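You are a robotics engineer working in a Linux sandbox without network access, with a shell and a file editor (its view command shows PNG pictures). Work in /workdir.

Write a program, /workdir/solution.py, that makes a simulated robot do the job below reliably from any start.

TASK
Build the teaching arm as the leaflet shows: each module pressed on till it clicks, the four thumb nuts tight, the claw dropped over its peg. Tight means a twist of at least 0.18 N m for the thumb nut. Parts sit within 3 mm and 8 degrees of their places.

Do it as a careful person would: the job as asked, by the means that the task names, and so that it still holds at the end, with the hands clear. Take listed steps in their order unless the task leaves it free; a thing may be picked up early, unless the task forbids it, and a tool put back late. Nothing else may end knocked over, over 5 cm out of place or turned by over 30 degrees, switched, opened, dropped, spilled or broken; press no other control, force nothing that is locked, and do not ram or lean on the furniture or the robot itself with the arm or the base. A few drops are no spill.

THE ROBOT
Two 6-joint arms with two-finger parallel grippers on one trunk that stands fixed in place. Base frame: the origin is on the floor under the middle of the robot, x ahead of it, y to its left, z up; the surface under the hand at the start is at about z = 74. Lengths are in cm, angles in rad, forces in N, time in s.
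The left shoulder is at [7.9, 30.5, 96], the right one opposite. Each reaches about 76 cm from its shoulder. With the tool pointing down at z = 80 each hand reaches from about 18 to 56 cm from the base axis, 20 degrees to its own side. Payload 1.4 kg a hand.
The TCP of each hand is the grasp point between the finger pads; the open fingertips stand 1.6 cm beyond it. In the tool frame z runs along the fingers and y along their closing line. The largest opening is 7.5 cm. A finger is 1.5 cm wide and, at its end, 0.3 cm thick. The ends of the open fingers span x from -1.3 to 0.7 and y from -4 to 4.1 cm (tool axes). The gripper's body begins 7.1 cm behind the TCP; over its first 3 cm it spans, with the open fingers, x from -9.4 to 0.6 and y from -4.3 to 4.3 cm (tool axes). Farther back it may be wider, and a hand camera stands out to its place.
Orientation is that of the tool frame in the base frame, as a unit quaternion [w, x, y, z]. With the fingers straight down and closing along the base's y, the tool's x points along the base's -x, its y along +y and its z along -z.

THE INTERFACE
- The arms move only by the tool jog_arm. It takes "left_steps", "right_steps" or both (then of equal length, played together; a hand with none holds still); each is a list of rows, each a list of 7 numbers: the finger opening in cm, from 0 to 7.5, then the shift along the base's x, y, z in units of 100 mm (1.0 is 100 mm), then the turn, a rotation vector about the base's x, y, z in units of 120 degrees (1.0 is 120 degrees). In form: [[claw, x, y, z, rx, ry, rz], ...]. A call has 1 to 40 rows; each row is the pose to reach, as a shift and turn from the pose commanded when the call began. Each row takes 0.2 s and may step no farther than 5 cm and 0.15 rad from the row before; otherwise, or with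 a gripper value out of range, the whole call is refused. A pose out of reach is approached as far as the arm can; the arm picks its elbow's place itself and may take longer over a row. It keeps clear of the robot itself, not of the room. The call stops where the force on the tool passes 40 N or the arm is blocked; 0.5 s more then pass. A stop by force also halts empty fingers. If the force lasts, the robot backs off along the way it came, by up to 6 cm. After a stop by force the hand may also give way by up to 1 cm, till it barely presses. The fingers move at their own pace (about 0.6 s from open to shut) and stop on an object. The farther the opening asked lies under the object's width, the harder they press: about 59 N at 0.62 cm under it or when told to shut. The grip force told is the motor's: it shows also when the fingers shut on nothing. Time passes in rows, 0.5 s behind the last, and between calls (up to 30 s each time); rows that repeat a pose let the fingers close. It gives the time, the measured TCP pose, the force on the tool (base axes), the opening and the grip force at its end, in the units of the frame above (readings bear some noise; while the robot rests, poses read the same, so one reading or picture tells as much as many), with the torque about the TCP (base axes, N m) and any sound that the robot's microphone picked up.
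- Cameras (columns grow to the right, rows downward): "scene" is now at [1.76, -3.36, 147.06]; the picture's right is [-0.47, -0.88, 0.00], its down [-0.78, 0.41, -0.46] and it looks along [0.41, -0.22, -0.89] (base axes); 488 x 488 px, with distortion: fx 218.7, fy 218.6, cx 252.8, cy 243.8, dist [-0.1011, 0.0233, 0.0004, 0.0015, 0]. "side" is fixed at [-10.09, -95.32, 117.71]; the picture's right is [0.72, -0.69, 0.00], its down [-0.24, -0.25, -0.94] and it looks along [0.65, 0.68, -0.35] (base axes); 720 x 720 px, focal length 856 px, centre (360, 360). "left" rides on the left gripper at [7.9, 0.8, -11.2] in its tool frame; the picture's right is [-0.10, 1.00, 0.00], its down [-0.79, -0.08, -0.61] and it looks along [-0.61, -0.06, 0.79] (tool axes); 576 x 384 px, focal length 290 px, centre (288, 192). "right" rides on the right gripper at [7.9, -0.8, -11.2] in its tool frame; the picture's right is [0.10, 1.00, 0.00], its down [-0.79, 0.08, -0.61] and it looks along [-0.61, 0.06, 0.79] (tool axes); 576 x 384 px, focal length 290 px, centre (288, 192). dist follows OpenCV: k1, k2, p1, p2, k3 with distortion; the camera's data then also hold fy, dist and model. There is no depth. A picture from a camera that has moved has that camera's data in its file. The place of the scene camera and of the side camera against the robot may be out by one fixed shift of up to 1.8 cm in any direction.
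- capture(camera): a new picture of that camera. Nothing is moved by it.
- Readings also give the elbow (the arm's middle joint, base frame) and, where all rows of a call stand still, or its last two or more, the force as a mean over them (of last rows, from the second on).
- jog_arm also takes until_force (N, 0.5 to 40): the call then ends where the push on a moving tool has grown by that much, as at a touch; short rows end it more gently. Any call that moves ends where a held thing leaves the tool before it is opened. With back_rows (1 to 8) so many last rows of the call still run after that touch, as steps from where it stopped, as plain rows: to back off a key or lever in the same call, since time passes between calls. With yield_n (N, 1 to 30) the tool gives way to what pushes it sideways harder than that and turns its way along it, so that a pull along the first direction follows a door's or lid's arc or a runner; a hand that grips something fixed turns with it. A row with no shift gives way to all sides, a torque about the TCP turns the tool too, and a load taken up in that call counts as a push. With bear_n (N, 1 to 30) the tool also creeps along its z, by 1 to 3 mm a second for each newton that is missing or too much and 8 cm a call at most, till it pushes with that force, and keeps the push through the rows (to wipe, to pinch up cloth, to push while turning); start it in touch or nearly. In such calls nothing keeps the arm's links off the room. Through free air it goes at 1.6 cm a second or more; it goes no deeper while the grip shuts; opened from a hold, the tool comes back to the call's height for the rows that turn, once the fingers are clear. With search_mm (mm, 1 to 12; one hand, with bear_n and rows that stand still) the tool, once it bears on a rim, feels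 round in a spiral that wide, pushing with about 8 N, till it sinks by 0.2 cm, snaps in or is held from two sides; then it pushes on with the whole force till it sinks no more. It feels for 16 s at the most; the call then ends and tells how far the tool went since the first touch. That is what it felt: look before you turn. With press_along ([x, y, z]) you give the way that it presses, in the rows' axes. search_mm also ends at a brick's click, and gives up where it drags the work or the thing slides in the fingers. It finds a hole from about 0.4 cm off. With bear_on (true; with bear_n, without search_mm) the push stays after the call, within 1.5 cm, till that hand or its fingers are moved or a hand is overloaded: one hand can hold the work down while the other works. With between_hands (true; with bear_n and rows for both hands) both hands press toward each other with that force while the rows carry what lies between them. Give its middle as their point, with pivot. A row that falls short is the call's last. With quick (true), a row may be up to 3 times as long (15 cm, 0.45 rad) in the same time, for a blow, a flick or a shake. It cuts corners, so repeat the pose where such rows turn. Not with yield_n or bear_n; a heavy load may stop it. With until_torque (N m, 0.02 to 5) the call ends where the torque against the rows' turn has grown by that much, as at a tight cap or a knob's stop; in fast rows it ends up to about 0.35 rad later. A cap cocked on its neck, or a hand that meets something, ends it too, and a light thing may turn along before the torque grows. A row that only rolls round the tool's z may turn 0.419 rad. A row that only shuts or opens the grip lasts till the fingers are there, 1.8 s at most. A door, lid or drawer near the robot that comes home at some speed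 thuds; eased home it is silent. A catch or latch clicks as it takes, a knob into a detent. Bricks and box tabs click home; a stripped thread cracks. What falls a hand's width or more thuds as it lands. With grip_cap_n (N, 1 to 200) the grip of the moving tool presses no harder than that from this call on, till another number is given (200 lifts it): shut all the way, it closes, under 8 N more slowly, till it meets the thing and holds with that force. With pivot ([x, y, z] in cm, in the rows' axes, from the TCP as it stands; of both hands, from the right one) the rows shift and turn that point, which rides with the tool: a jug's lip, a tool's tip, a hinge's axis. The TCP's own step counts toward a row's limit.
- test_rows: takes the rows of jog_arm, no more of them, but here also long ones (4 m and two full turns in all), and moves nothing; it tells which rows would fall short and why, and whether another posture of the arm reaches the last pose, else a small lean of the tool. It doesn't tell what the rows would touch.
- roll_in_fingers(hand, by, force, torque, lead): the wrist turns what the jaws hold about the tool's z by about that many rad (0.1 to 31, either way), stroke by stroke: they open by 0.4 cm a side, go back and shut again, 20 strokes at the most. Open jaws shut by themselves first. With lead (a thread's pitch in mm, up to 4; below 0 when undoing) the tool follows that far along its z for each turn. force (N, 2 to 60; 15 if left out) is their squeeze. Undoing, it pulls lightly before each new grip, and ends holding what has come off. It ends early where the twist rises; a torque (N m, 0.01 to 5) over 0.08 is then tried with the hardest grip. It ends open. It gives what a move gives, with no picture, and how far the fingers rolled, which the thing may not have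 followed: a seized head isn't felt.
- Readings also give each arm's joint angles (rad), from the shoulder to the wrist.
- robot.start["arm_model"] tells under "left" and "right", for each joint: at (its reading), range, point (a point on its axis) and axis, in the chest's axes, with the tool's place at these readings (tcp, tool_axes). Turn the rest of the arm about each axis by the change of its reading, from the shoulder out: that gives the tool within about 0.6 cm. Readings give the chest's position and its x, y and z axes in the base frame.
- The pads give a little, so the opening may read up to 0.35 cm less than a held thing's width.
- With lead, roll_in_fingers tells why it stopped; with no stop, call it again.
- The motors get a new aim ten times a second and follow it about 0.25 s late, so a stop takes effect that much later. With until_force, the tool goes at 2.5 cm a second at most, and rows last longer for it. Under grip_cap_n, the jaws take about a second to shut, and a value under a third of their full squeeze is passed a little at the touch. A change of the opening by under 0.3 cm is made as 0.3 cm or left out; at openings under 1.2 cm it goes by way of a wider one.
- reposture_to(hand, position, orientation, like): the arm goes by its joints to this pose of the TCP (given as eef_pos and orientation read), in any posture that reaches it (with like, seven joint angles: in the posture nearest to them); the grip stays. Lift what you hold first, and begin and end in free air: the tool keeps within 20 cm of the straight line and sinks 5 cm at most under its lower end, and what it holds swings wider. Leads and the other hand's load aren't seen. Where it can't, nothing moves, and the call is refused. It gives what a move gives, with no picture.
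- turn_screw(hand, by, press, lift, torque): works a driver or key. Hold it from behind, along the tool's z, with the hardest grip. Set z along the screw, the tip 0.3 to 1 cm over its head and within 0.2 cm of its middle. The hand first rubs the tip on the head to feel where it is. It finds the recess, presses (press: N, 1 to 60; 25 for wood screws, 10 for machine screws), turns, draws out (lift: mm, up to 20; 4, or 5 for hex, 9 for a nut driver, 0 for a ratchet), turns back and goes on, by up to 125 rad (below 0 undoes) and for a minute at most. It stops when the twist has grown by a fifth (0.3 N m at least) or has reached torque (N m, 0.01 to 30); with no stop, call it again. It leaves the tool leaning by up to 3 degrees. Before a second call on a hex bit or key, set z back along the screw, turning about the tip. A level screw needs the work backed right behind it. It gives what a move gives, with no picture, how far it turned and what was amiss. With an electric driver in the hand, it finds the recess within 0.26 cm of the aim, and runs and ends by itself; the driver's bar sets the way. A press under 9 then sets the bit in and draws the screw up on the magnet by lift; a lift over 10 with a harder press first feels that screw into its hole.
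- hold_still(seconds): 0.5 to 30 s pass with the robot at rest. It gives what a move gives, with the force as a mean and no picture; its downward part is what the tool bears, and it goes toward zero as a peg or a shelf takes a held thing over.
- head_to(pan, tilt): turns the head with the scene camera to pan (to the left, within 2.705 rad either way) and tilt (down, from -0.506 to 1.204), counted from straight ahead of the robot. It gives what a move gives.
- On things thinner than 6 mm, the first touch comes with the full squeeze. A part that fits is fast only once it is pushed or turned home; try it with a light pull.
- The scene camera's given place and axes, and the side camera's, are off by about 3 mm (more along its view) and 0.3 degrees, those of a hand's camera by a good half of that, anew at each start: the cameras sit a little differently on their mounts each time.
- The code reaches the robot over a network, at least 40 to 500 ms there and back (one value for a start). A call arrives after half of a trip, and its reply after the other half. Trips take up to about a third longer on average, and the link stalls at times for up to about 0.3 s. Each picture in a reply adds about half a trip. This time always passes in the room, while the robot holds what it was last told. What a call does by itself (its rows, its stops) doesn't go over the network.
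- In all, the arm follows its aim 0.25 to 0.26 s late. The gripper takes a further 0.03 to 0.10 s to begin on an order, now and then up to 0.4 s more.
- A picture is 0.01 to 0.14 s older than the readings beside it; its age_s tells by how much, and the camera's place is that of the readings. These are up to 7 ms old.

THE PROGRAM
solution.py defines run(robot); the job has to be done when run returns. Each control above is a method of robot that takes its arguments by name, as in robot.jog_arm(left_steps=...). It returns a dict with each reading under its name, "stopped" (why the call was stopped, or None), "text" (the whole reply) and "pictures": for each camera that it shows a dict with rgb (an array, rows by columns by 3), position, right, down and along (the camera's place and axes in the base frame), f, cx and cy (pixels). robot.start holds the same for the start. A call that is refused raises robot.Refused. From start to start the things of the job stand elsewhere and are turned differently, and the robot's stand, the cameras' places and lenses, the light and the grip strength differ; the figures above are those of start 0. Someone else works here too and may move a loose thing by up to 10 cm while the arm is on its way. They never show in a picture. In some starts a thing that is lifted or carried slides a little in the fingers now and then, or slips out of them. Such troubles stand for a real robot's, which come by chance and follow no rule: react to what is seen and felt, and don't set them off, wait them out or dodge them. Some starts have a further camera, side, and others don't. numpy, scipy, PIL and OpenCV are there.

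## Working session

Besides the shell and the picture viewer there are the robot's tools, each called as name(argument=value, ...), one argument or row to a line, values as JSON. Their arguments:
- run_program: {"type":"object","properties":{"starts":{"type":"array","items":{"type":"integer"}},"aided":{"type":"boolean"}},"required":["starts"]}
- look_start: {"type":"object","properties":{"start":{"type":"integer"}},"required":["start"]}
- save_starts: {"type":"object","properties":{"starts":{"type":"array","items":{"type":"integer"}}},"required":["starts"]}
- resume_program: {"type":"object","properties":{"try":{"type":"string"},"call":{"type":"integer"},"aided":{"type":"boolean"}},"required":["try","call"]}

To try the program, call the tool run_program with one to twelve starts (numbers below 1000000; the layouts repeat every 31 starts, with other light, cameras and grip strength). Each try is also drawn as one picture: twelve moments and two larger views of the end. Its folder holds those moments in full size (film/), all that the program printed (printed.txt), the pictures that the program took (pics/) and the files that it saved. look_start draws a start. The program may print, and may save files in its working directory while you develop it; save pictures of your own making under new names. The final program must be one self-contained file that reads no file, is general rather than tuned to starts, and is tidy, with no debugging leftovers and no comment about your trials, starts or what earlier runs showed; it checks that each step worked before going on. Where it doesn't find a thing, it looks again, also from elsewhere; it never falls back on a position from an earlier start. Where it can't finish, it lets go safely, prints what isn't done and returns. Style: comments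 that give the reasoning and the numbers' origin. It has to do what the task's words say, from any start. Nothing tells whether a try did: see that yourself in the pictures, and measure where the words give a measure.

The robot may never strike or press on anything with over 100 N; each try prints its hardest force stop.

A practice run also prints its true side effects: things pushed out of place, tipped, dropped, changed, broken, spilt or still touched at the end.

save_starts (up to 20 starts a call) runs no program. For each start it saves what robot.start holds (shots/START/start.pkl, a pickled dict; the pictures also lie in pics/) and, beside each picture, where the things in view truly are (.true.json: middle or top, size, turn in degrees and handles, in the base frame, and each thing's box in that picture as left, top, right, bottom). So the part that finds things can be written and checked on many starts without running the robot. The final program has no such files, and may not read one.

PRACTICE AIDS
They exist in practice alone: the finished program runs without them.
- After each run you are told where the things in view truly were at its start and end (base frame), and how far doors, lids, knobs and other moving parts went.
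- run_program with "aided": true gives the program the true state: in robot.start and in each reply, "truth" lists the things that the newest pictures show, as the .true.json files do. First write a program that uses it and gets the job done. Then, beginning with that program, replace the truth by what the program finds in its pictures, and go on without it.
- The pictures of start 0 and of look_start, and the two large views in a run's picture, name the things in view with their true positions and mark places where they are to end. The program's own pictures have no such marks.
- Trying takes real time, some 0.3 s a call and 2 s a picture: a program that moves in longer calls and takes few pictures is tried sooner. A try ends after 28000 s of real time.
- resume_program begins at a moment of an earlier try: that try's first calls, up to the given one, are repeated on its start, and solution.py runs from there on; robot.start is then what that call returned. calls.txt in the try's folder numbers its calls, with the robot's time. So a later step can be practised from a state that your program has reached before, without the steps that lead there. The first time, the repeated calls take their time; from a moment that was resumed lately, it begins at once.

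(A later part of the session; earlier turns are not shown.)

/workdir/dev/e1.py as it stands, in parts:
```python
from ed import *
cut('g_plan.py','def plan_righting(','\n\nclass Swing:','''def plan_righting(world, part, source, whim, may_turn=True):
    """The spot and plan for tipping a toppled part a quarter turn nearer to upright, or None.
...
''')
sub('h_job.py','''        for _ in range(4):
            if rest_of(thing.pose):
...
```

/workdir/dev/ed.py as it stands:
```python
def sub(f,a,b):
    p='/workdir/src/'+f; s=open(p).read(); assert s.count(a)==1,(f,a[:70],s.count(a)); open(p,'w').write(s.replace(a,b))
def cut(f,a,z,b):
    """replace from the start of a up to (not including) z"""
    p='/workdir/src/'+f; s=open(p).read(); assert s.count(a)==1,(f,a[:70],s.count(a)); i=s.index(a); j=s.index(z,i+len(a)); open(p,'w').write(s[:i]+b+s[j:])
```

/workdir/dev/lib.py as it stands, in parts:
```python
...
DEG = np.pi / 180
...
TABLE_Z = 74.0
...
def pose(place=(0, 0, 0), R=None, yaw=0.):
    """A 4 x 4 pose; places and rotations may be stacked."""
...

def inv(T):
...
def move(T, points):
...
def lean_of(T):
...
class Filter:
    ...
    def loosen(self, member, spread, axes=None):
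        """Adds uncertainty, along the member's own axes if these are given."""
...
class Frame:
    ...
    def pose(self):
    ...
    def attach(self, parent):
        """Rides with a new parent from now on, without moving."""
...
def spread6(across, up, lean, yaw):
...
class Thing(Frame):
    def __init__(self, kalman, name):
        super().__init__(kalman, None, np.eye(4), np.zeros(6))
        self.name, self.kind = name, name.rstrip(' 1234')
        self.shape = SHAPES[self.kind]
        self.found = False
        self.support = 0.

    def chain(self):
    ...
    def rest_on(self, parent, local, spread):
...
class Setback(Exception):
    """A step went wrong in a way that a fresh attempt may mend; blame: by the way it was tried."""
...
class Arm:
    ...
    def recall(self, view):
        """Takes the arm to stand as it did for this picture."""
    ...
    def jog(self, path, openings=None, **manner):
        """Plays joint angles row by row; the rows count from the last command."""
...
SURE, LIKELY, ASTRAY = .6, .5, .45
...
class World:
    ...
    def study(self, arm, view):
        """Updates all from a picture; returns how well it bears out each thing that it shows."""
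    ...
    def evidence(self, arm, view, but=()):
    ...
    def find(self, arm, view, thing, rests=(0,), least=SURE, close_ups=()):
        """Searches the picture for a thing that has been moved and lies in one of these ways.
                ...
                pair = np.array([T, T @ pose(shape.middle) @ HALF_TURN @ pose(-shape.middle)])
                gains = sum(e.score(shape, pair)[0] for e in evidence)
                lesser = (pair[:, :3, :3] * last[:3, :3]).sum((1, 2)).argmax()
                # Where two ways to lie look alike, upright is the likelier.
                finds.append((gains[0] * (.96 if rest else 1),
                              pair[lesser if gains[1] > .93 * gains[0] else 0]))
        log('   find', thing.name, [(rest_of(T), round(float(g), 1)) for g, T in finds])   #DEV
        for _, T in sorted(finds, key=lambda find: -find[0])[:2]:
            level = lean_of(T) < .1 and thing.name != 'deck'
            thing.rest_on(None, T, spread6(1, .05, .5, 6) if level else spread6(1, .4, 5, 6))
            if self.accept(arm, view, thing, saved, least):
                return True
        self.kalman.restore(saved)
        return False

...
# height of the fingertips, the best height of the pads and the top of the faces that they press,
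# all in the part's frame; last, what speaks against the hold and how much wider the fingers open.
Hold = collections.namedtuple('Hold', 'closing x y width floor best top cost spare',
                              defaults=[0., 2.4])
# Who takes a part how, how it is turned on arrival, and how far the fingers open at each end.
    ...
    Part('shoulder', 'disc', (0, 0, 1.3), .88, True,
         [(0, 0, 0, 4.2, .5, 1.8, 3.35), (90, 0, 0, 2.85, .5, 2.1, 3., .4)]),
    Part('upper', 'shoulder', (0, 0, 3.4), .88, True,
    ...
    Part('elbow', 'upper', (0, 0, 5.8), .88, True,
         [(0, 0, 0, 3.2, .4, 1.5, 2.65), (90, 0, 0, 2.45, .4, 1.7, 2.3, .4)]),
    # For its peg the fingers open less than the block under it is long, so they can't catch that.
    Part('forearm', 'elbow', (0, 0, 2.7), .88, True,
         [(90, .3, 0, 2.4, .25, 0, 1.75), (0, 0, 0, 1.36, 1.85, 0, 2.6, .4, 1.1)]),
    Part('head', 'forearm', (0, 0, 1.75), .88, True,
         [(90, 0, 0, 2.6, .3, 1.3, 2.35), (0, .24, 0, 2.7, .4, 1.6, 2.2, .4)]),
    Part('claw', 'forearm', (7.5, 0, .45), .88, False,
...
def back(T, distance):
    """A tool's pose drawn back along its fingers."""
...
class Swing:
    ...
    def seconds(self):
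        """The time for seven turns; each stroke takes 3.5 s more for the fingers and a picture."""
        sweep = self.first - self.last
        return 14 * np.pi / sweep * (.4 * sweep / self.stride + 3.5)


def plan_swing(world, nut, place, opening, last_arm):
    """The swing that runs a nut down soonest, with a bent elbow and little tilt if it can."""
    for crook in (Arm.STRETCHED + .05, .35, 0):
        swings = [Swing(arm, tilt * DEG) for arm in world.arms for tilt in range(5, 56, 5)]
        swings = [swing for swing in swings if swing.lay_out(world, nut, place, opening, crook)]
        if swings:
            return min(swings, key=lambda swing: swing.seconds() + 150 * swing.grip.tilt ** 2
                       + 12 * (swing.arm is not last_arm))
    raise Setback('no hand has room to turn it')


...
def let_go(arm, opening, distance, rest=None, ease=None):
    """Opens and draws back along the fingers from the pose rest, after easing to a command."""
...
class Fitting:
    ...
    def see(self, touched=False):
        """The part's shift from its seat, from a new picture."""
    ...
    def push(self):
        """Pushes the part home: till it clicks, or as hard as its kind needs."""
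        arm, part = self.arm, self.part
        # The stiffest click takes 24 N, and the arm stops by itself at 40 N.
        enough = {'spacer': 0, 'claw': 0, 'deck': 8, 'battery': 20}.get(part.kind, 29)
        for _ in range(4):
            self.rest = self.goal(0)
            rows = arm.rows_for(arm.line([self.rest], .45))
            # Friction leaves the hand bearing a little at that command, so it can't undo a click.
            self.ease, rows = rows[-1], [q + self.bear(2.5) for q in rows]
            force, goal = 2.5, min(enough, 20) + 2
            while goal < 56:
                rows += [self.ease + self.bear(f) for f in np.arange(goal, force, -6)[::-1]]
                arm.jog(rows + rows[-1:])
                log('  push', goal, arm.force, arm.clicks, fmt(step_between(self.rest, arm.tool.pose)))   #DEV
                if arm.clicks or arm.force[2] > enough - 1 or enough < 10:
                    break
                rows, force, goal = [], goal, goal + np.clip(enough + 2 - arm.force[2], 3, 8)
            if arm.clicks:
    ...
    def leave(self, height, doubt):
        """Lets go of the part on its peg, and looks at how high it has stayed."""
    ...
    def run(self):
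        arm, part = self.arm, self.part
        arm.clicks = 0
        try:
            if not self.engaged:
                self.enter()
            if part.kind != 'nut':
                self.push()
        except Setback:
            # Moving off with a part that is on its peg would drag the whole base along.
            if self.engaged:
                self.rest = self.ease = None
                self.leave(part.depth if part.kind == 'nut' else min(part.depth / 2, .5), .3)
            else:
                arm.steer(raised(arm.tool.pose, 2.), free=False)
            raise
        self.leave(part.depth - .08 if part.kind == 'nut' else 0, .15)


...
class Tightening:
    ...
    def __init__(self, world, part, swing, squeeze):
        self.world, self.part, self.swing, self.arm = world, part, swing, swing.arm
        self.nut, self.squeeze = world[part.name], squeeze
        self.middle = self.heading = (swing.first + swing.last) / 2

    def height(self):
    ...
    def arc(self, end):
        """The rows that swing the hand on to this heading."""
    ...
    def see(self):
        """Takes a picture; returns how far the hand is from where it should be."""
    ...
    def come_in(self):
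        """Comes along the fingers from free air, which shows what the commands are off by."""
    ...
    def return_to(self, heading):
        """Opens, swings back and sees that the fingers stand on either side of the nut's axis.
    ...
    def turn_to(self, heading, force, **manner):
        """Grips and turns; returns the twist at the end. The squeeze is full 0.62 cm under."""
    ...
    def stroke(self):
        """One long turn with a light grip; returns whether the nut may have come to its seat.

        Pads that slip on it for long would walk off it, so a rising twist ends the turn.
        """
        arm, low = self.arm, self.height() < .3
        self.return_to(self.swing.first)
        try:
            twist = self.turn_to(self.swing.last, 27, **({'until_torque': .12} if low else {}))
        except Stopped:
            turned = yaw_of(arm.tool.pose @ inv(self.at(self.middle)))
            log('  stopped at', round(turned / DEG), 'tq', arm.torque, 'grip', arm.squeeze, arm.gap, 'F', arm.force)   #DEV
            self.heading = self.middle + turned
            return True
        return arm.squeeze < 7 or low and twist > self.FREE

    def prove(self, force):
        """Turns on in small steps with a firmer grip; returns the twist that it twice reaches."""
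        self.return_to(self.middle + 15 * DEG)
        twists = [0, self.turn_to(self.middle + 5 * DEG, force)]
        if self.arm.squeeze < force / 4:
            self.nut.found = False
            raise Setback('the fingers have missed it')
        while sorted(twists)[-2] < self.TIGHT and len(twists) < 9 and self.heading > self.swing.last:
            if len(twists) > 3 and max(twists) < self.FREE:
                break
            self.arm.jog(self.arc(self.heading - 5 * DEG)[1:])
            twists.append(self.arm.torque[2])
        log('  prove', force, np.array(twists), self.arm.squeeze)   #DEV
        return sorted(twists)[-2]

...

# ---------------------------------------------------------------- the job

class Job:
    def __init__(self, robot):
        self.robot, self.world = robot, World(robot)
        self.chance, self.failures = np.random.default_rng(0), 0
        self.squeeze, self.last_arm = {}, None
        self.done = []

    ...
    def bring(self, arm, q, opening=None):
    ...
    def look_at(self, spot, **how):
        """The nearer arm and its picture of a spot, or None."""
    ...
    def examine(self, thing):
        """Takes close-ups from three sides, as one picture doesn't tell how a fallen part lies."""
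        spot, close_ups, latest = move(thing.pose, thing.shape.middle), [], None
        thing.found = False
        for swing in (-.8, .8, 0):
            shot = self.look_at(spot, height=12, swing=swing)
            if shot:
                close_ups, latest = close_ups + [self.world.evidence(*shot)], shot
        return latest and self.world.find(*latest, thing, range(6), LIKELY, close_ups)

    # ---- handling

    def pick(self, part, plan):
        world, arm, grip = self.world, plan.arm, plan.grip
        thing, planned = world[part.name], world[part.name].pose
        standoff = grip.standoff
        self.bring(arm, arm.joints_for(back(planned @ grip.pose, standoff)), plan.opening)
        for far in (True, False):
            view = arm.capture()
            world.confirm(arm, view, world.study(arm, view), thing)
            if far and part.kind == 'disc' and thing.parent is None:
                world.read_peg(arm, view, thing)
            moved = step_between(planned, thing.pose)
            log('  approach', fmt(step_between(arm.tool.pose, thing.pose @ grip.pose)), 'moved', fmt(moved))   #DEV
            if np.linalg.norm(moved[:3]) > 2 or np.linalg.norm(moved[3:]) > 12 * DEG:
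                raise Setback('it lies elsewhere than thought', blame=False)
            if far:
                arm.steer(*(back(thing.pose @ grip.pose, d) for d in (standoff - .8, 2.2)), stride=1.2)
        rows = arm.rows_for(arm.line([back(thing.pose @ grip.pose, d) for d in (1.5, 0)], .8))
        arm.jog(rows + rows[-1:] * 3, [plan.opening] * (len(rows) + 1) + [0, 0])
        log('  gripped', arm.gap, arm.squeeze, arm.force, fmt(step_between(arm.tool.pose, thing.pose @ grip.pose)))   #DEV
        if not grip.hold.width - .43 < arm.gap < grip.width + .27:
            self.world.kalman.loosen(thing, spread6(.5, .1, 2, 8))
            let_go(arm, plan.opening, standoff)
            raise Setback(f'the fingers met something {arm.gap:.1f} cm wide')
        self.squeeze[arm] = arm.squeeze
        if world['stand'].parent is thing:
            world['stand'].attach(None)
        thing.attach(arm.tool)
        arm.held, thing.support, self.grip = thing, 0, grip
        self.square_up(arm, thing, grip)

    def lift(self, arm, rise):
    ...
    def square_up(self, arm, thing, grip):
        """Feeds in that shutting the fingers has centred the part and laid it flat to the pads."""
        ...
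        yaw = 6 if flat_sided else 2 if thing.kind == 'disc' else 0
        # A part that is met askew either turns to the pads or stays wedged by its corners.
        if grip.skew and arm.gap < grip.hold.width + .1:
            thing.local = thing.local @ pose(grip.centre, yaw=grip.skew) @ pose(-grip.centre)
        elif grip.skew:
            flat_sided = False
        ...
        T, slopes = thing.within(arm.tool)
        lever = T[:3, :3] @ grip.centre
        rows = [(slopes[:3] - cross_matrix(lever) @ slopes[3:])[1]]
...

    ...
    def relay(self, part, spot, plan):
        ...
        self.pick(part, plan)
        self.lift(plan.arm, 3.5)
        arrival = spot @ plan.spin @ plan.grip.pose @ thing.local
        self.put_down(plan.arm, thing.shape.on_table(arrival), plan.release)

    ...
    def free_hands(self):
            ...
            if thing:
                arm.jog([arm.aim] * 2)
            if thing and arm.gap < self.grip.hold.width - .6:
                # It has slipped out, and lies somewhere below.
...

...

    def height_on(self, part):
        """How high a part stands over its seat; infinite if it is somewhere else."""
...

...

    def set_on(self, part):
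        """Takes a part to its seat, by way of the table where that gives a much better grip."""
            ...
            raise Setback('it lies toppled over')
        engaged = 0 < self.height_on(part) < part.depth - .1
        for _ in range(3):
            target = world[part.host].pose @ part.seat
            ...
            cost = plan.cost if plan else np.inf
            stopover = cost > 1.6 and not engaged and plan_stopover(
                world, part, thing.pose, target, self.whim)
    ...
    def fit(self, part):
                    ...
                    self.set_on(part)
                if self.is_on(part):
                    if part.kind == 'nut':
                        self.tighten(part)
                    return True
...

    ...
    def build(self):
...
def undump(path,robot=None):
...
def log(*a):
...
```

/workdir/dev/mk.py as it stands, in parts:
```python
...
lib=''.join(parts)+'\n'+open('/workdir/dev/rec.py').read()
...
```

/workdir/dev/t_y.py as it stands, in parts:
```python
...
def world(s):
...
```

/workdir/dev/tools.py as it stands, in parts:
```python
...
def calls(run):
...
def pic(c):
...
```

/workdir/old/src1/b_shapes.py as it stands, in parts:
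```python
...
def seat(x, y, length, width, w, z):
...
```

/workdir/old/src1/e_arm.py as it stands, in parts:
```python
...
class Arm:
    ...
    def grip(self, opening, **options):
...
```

View /workdir/v/a.png

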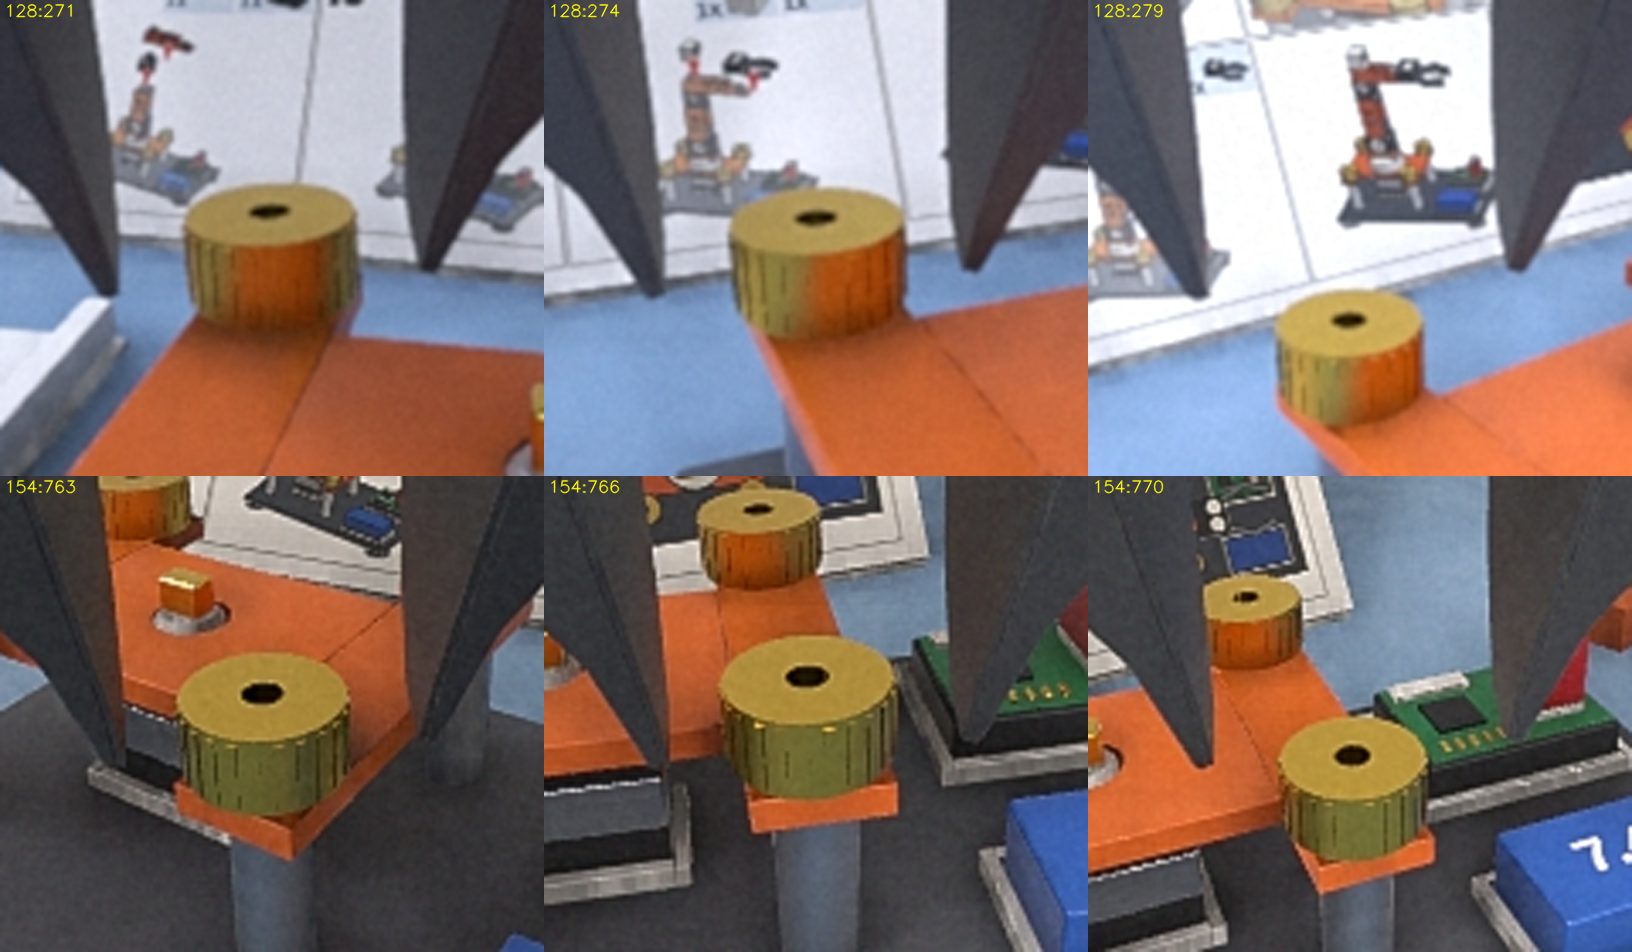

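```bash
cd /workdir/dev; cat > e2.py <<'E'
from ed import *
# --- nuts
sub('h_job.py',"""        self.nut, self.squeeze = world[part.name], squeeze
""","""        self.nut, self.squeeze, self.firm = world[part.name], squeeze, 40
""")
sub('h_job.py',"""        for _ in range(4):
            miss = self.see()
            if miss > .8:
                self.come_in()
                continue
""","""        for attempt in range(6):
            miss = self.see()
            if miss > .8 or miss > .35 and attempt == 2:
                self.come_in()
                continue
""")
sub('h_job.py',"arm, low = self.arm, self.height() < .3","arm, low = self.arm, self.height() < .2")
cut('h_job.py','    def prove(self, force):','\n\n# ---------------------------------------------------------------- the job','''    def prove(self):
        """Turns on in small steps with a firmer grip; returns whether it twice reads tight."""
        self.return_to(self.middle + 15 * DEG)
        twists = [0, self.turn_to(self.middle + 5 * DEG, self.firm)]
        if self.arm.squeeze < self.firm / 4:
            self.nut.found = False
            raise Setback('the fingers have missed it')
        while sorted(twists)[-2] < self.TIGHT and len(twists) < 9 and self.heading > self.swing.last:
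            if len(twists) > 3 and max(twists) < self.FREE:
                break
            self.arm.jog(self.arc(self.heading - 5 * DEG)[1:])
            twists.append(self.arm.torque[2])
        log('  prove', self.firm, np.array(twists), self.arm.squeeze)   #DEV
        twist = sorted(twists)[-2]
        # In between, it is the pads that slip.
        self.firm += 8 * (.22 < twist < self.TIGHT)
        return twist >= self.TIGHT

    def run_down(self):
        sweep, unproved = self.swing.first - self.swing.last, 0
        # Twice the six turns of the thread are allowed for.
        for _ in range(int(24 * np.pi / sweep)):
            # The pictures give the height to about a turn of the 1 mm thread.
            unproved += sweep * (self.height() < .13)
            if self.stroke() or unproved > 2 * np.pi:
                unproved = 0
                if self.prove():
                    return True
        return False

    def visit(self, work):
        """Comes to the nut, does the work and draws back."""
        self.see()
        try:
            self.come_in()
            return work()
        finally:
            # Opening before anything else, as the least turn back would slacken it.
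            self.arm.opening = self.OPEN
            let_go(self.arm, self.OPEN, 3.5)

    def run(self):
        """A nut can bind short of its seat and be free again after it has been let go.

        So it has to prove tight on a further visit, and on three if it still looks high.
        """
        for _ in range(4):
            if not self.visit(self.run_down):
                break
            if all(self.visit(self.prove) for _ in range(1 if self.height() < .07 else 3)):
                return
        raise Setback('it does not get tight')
''')
sub('g_plan.py','''"""The time for seven turns; each''','''"""The time for six turns; each''')
sub('g_plan.py','return 14 * np.pi / sweep *','return 12 * np.pi / sweep *')
sub('g_plan.py','swing.seconds() + 150 * swing.grip.tilt ** 2','swing.seconds() + 130 * swing.grip.tilt ** 2')
# --- only what was pushed home counts
sub('d_belief.py',"""        self.found = False
        self.support = 0.
""","""        self.found = self.fitted = False
        self.support = 0.
""")
sub('h_job.py',"""                self.rest = self.ease = None
""","""                self.rest = self.ease = None
                self.thing.fitted = part.kind == 'nut' or arm.clicks > 0
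""")
sub('h_job.py',"""            raise
        self.leave(""","""            raise
        self.thing.fitted = True
        self.leave(""")
cut('h_job.py','    def height_on(self, part):','    def set_on(','''    def shift_of(self, part):
        """How far a part is from its seat."""
        T = inv(self.world[part.host].pose) @ self.world[part.name].pose
        return T[:3, 3] - part.seat[:3, 3]

    def is_on(self, part):
        """Only what was pushed home counts: a part that falls onto its seat merely looks so."""
        fast = part.clicks or part.kind == 'nut'
        return self.world[part.name].fitted and abs(self.shift_of(part)).max() < (1.2 if fast else .3)

''')
sub('h_job.py',"""        engaged = 0 < self.height_on(part) < part.depth - .1
""","""        *aside, height = self.shift_of(part)
        over_seat = np.linalg.norm(aside) < .5
        engaged = over_seat and thing.parent is world[part.host] and height < part.depth - .1
""")
sub('h_job.py',"cost > 1.6 and not engaged and","cost > 1.6 and not over_seat and")
sub('h_job.py',"""            self.lift(plan.arm, 3.5)
            self.bring(""","""            self.lift(plan.arm, max(3.5, over_seat * (part.depth + 2 - height)))
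            self.bring(""")
sub('h_job.py',"""                if self.is_on(part):
                    if part.kind""","""                if self.is_on(part):
                    thing.attach(self.world[part.host])
                    if part.kind""")
# --- bosses
sub('g_plan.py',"""# all in the part's frame; last, what speaks against the hold and how much wider the fingers open.
Hold = collections.namedtuple('Hold', 'closing x y width floor best top cost spare',
                              defaults=[0., 2.4])""","""# all in the part's frame; then what speaks against the hold, how much of the width is a boss that
# the pads may miss, and how much wider the fingers open.
Hold = collections.namedtuple('Hold', 'closing x y width floor best top cost boss spare',
                              defaults=[0., 0., 2.4])""")
sub('g_plan.py',"(90, 0, 0, 2.85, .5, 2.1, 3., .4)","(90, 0, 0, 2.85, .5, 2.1, 3., .4, .45)")
sub('g_plan.py',"(90, 0, 0, 2.45, .4, 1.7, 2.3, .4)","(90, 0, 0, 2.45, .4, 1.7, 2.3, .4, .5)")
sub('g_plan.py',"(0, 0, 0, 1.36, 1.85, 0, 2.6, .4, 1.1)","(0, 0, 0, 1.36, 1.85, 0, 2.6, .4, 0, 1.1)")
sub('g_plan.py',"(0, .24, 0, 2.7, .4, 1.6, 2.2, .4)","(0, .24, 0, 2.7, .4, 1.6, 2.2, .4, .5)")
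cut('h_job.py',"        if not grip.hold.width - .43 < arm.gap","        self.squeeze[arm]","""        self.gap = arm.gap
        if not grip.hold.width - grip.hold.boss - .43 < self.gap < grip.width + .27:
            self.world.kalman.loosen(thing, spread6(.5, .1, 2, 8))
            let_go(arm, plan.opening, standoff)
            raise Setback(f'the fingers met something {self.gap:.1f} cm wide')
""")
sub('h_job.py',"arm.held, thing.support, self.grip = thing, 0, grip","arm.held, self.grip, thing.support, thing.fitted = thing, grip, 0, False")
sub('h_job.py',"arm.gap < self.grip.hold.width - .6:","arm.gap < max(self.gap - 1, .7):")
sub('h_job.py',"""        # A part that is met askew either""","""        # Pads that have missed a boss hold the part by the middle of its body.
        centre = grip.centre * [arm.gap > grip.hold.width - .43, 1, 1]
        # A part that is met askew either""")
sub('h_job.py',"pose(grip.centre, yaw=grip.skew) @ pose(-grip.centre)","pose(centre, yaw=grip.skew) @ pose(-centre)")
sub('h_job.py',"lever = T[:3, :3] @ grip.centre","lever = T[:3, :3] @ centre")
sub('h_job.py',"""        self.squeeze, self.last_arm = {}, None
""","""        # Each hand's full squeeze, the arm that last moved, and the latest grip with its gap.
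        self.squeeze, self.last_arm, self.grip, self.gap = {}, None, None, 0.
""")
# --- fallen parts
sub('f_world.py',"""            level = lean_of(T) < .1 and thing.name != 'deck'
            thing.rest_on(None, T, spread6(1, .05, .5, 6) if level else""","""            # Toppled, or on another thing, it may well be propped up on something.
            level = lean_of(T) < .1 and T[2, 3] < TABLE_Z + .1
            thing.rest_on(None, T, spread6(1, .05, .5, 6) if level else""")
cut('h_job.py',"        spot, close_ups, latest = move(","\n    # ---- handling","""        world, spot = self.world, move(thing.pose, thing.shape.middle)
        thing.found, shots, close_ups = False, [], []
        for swing in (-.8, .8, 0):
            shot = self.look_at(spot, height=12, swing=swing)
            if shot:
                shots.append(shot)
                close_ups.append(world.evidence(*shot))
        if shots and world.find(*shots[-1], thing, range(6), LIKELY, close_ups):
            for arm, view in shots:
                arm.recall(view)
                world.study(arm, view)
            log('   examined', thing.name, thing.pose[:3, 3], round(lean_of(thing.pose) / DEG, 1))   #DEV
        return thing.found
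""")
E
python e2.py; python mk.py m_full.py; python names.py /workdir/solution.py; python - <<'E'
from tools import *
job=undump('/workdir/runs/028_start128/j279_nut2.pkl'); print(job.world.arms[0].limits)
E
cat > t_ex.py <<'E'
from tools import *
# replays a run offline from a snapshot, as long as the calls agree in kind
class Replay:
    class Refused(Exception): pass
    def __init__(s,run,n): s.start,s.L=calls(run); s.n=n; s.clock=0
    def __getattr__(s,name):
        if name.startswith('__'): raise AttributeError(name)
        def call(**kw):
            c=s.L[s.n]
            if c[1]!=name: raise SystemExit(f'diverged at {s.n+1}: {name} vs {c[1]}')
            s.n+=1; r=dict(c[3]); s.clock=r.get('clock',s.clock)
            if 'pictures' in r: k,p=pic(c); r['pictures']={k:p}
            return r
        return call
import lib
path=glob.glob(f'/workdir/runs/{sys.argv[1]}/j*{sys.argv[2]}.pkl')[0]; n=int(os.path.basename(path)[1:].split('_')[0])
r=Replay(sys.argv[1],n); job=undump(path,r)
for t in job.world.things.values(): t.__dict__.setdefault('fitted',False)
lib.log=lambda *a:(print(f'[{r.n}]',*a) if a[0]!='look' and r.n>=int(sys.argv[3]) else None); lib.snap=lambda *a:None; lib.dump=lambda *a:None; lib.ROBOT=r
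job.build()
E
python t_ex.py 028_start138 boad 30 2>&1 | head -20
```

```text
unused ['blame', 'io', 'merit', 'persistent_id', 'persistent_load', 'spread', 'undump']
unknown attrs ['Pickler', 'Unpickler', '__traceback__', '_getframe', 'boss', 'cache', 'closing', 'co_name', 'equations', 'extract_tb', 'f_code', 'flush', 'format_exc', 'groupby', 'jog_arm', 'lineno', 'makedirs', 'namedtuple', 'process_time', 'product', 'release', 'spare', 'spin', 'top', 'x', 'y']
[[-2.58 -1.54  0.03 -1.54 -1.54 -2.06]
 [ 3.02  2.06  3.05  1.54  1.54  2.06]]
Traceback (most recent call last):
  File "/workdir/dev/t_ex.py", line 20, in <module>
    job.build()
    ~~~~~~~~~^^
  File "/workdir/dev/lib.py", line 2511, in build
    if not self.fit(part):
           ~~~~~~~~^^^^^^
  File "/workdir/dev/lib.py", line 2484, in fit
    self.set_on(part)
    ~~~~~~~~~~~^^^^^^
  File "/workdir/dev/lib.py", line 2455, in set_on
    self.pick(part, plan)
    ~~~~~~~~~^^^^^^^^^^^^
  File "/workdir/dev/lib.py", line 2305, in pick
    self.bring(arm, arm.joints_for(back(planned @ grip.pose, standoff)), plan.opening)
    ~~~~~~~~~~^^^^^^^^^^^^^^^^^^^^^^^^^^^^^^^^^^^^^^^^^^^^^^^^^^^^^^^^^^^^^^^^^^^^^^^^
  File "/workdir/dev/lib.py", line 2211, in bring
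    travel(self.world, arm, q, opening)
    ~~~~~~^^^^^^^^^^^^^^^^^^^^^^^^^^^^^
  File "/workdir/dev/lib.py", line 1483, in travel
```

```bash
cd /workdir/dev; cat t_ex.py; python t_ex.py 028_start138 boad 30 2>&1 | tail -20
```

```text
from tools import *
# replays a run offline from a snapshot, as long as the calls agree in kind
class Replay:
    class Refused(Exception): pass
    def __init__(s,run,n): s.start,s.L=calls(run); s.n=n; s.clock=0
    def __getattr__(s,name):
        if name.startswith('__'): raise AttributeError(name)
        def call(**kw):
            c=s.L[s.n]
            if c[1]!=name: raise SystemExit(f'diverged at {s.n+1}: {name} vs {c[1]}')
            s.n+=1; r=dict(c[3]); s.clock=r.get('clock',s.clock)
            if 'pictures' in r: k,p=pic(c); r['pictures']={k:p}
            return r
        return call
import lib
path=glob.glob(f'/workdir/runs/{sys.argv[1]}/j*{sys.argv[2]}.pkl')[0]; n=int(os.path.basename(path)[1:].split('_')[0])
r=Replay(sys.argv[1],n); job=undump(path,r)
for t in job.world.things.values(): t.__dict__.setdefault('fitted',False)
lib.log=lambda *a:(print(f'[{r.n}]',*a) if a[0]!='look' and r.n>=int(sys.argv[3]) else None); lib.snap=lambda *a:None; lib.dump=lambda *a:None; lib.ROBOT=r
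job.build()
    ~~~~~~~~~^^^^^^^^^^^^
  File "/workdir/dev/lib.py", line 2305, in pick
    self.bring(arm, arm.joints_for(back(planned @ grip.pose, standoff)), plan.opening)
    ~~~~~~~~~~^^^^^^^^^^^^^^^^^^^^^^^^^^^^^^^^^^^^^^^^^^^^^^^^^^^^^^^^^^^^^^^^^^^^^^^^
  File "/workdir/dev/lib.py", line 2211, in bring
    travel(self.world, arm, q, opening)
    ~~~~~~^^^^^^^^^^^^^^^^^^^^^^^^^^^^^
  File "/workdir/dev/lib.py", line 1483, in travel
    arm.jog(rows + rows[-1:], opening)
    ~~~~~~~^^^^^^^^^^^^^^^^^^^^^^^^^^^
  File "/workdir/dev/lib.py", line 1008, in jog
    reply = self.listen(self.robot.jog_arm(**{self.side + '_steps': steps}, **manner))
                        ~~~~~~~~~~~~~~~~~~^^^^^^^^^^^^^^^^^^^^^^^^^^^^^^^^^^^^^^^^^^^
  File "/workdir/dev/t_ex.py", line 12, in call
    if 'pictures' in r: k,p=pic(c); r['pictures']={k:p}
                            ~~~^^^
  File "/workdir/dev/tools.py", line 13, in pic
    (k,p),=c[3]['pictures'].items(); p=dict(p); p['rgb']=cv2.imdecode(p['rgb'],1); return k,p
    ^^^^^^
ValueError: not enough values to unpack (expected 1, got 0)
```

```bash
cd /workdir; wc -l src/*; cat dev/mk.py; cat dev/m_full.py; ls runs | tail -20; df -h /workdir | tail -1
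```

```text
   288 src/a_geometry.py
    77 src/b_shapes.py
   214 src/c_vision.py
   196 src/d_belief.py
   291 src/e_arm.py
   324 src/f_world.py
   421 src/g_plan.py
   713 src/h_job.py
  2524 total
# builds solution.py for practice: library + recorder + a main file
import sys,glob
parts=[open(f).read() for f in sorted(glob.glob('/workdir/src/[a-z]_*.py'))]
lib=''.join(parts)+'\n'+open('/workdir/dev/rec.py').read()
open('/workdir/dev/lib.py','w').write(lib)
if len(sys.argv)>1:
    open('/workdir/solution.py','w').write(lib+'\n'+'\n'.join(open(f).read() for f in sys.argv[1:]))
@guarded
def run(robot):
    Job(robot).run()
027_start1026
027_start103
027_start1036
027_start1052
027_start93
027_start96
028_start126
028_start128
028_start129
028_start130
028_start132
028_start136
028_start138
028_start139
028_start141
028_start145
028_start150
028_start154
029_start128
tmp
/dev/vda        252G   11G   71G  13% /
```

```bash
cd /workdir/dev; sed -i "s/if 'pictures' in r: k,p/if r.get('pictures'): k,p/" t_ex.py; python t_ex.py 028_start138 boad 0 2>&1 | tail -30 | cut -c1-220
```

```text
[22] ===== board right 90 25 cost 0.6 7.5 7.0
[24]   approach (1.89 -0.12 -4.12|-0.2 -0.6 -0.5) moved (0.01 0.02 0.00|0.0 0.0 -0.1)
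[26]   approach (0.81 -0.28 -2.00|-0.0 0.2 -0.5) moved (-0.01 0.02 0.00|0.0 0.0 -0.3)
[27]   gripped 5.47 50.4 [1.3 0.5 2.1] (0.04 0.10 0.06|0.0 0.3 0.3)
[29]   lifted (-0.04 -0.00 -0.07|-0.1 -0.2 -0.1) 0.82 5.47
[30]    HEARD None stopped in row 23 (right hand): the held thing left the tool; the commanded pose is now the measured one
board: stopped in row 23 (right hand): the held thing left the tool; the commanded pose is now the measured one
[30] SETBACK board stopped in row 23 (right hand): the held thing left the tool; the commanded pose is now the measured one | fit:2484 set_on:2459 bring:2211 travel:1483 jog:1018
[31] SEEK board [53.57 -1.71 74.  ]
[33]    guess board 0.76 [54.62 -1.27 74.02] 0 -86
[39]    find board [(0, 56.4)]
[39]    guess board 0.8 [53.37 -1.92 75.87] 0 -87
[39]    examined board [53.35 -1.93 75.9 ] 0.4
[39] ===== board right 90 25 cost 0.9 7.5 7.0
[41]    guess board 0.0 [53.61 -2.02 75.9 ] 0 -84
[41]    find board []
board: the board is not where it was
[41] SETBACK board the board is not where it was | fit:2484 set_on:2455 pick:2308 confirm:1176
[41] SEEK board [53.35 -1.93 75.9 ]
[43]    guess board 0.0 [54.31 -3.61 75.9 ] 0 -84
[43]    find board []
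diverged at 45: capture vs jog_arm
```

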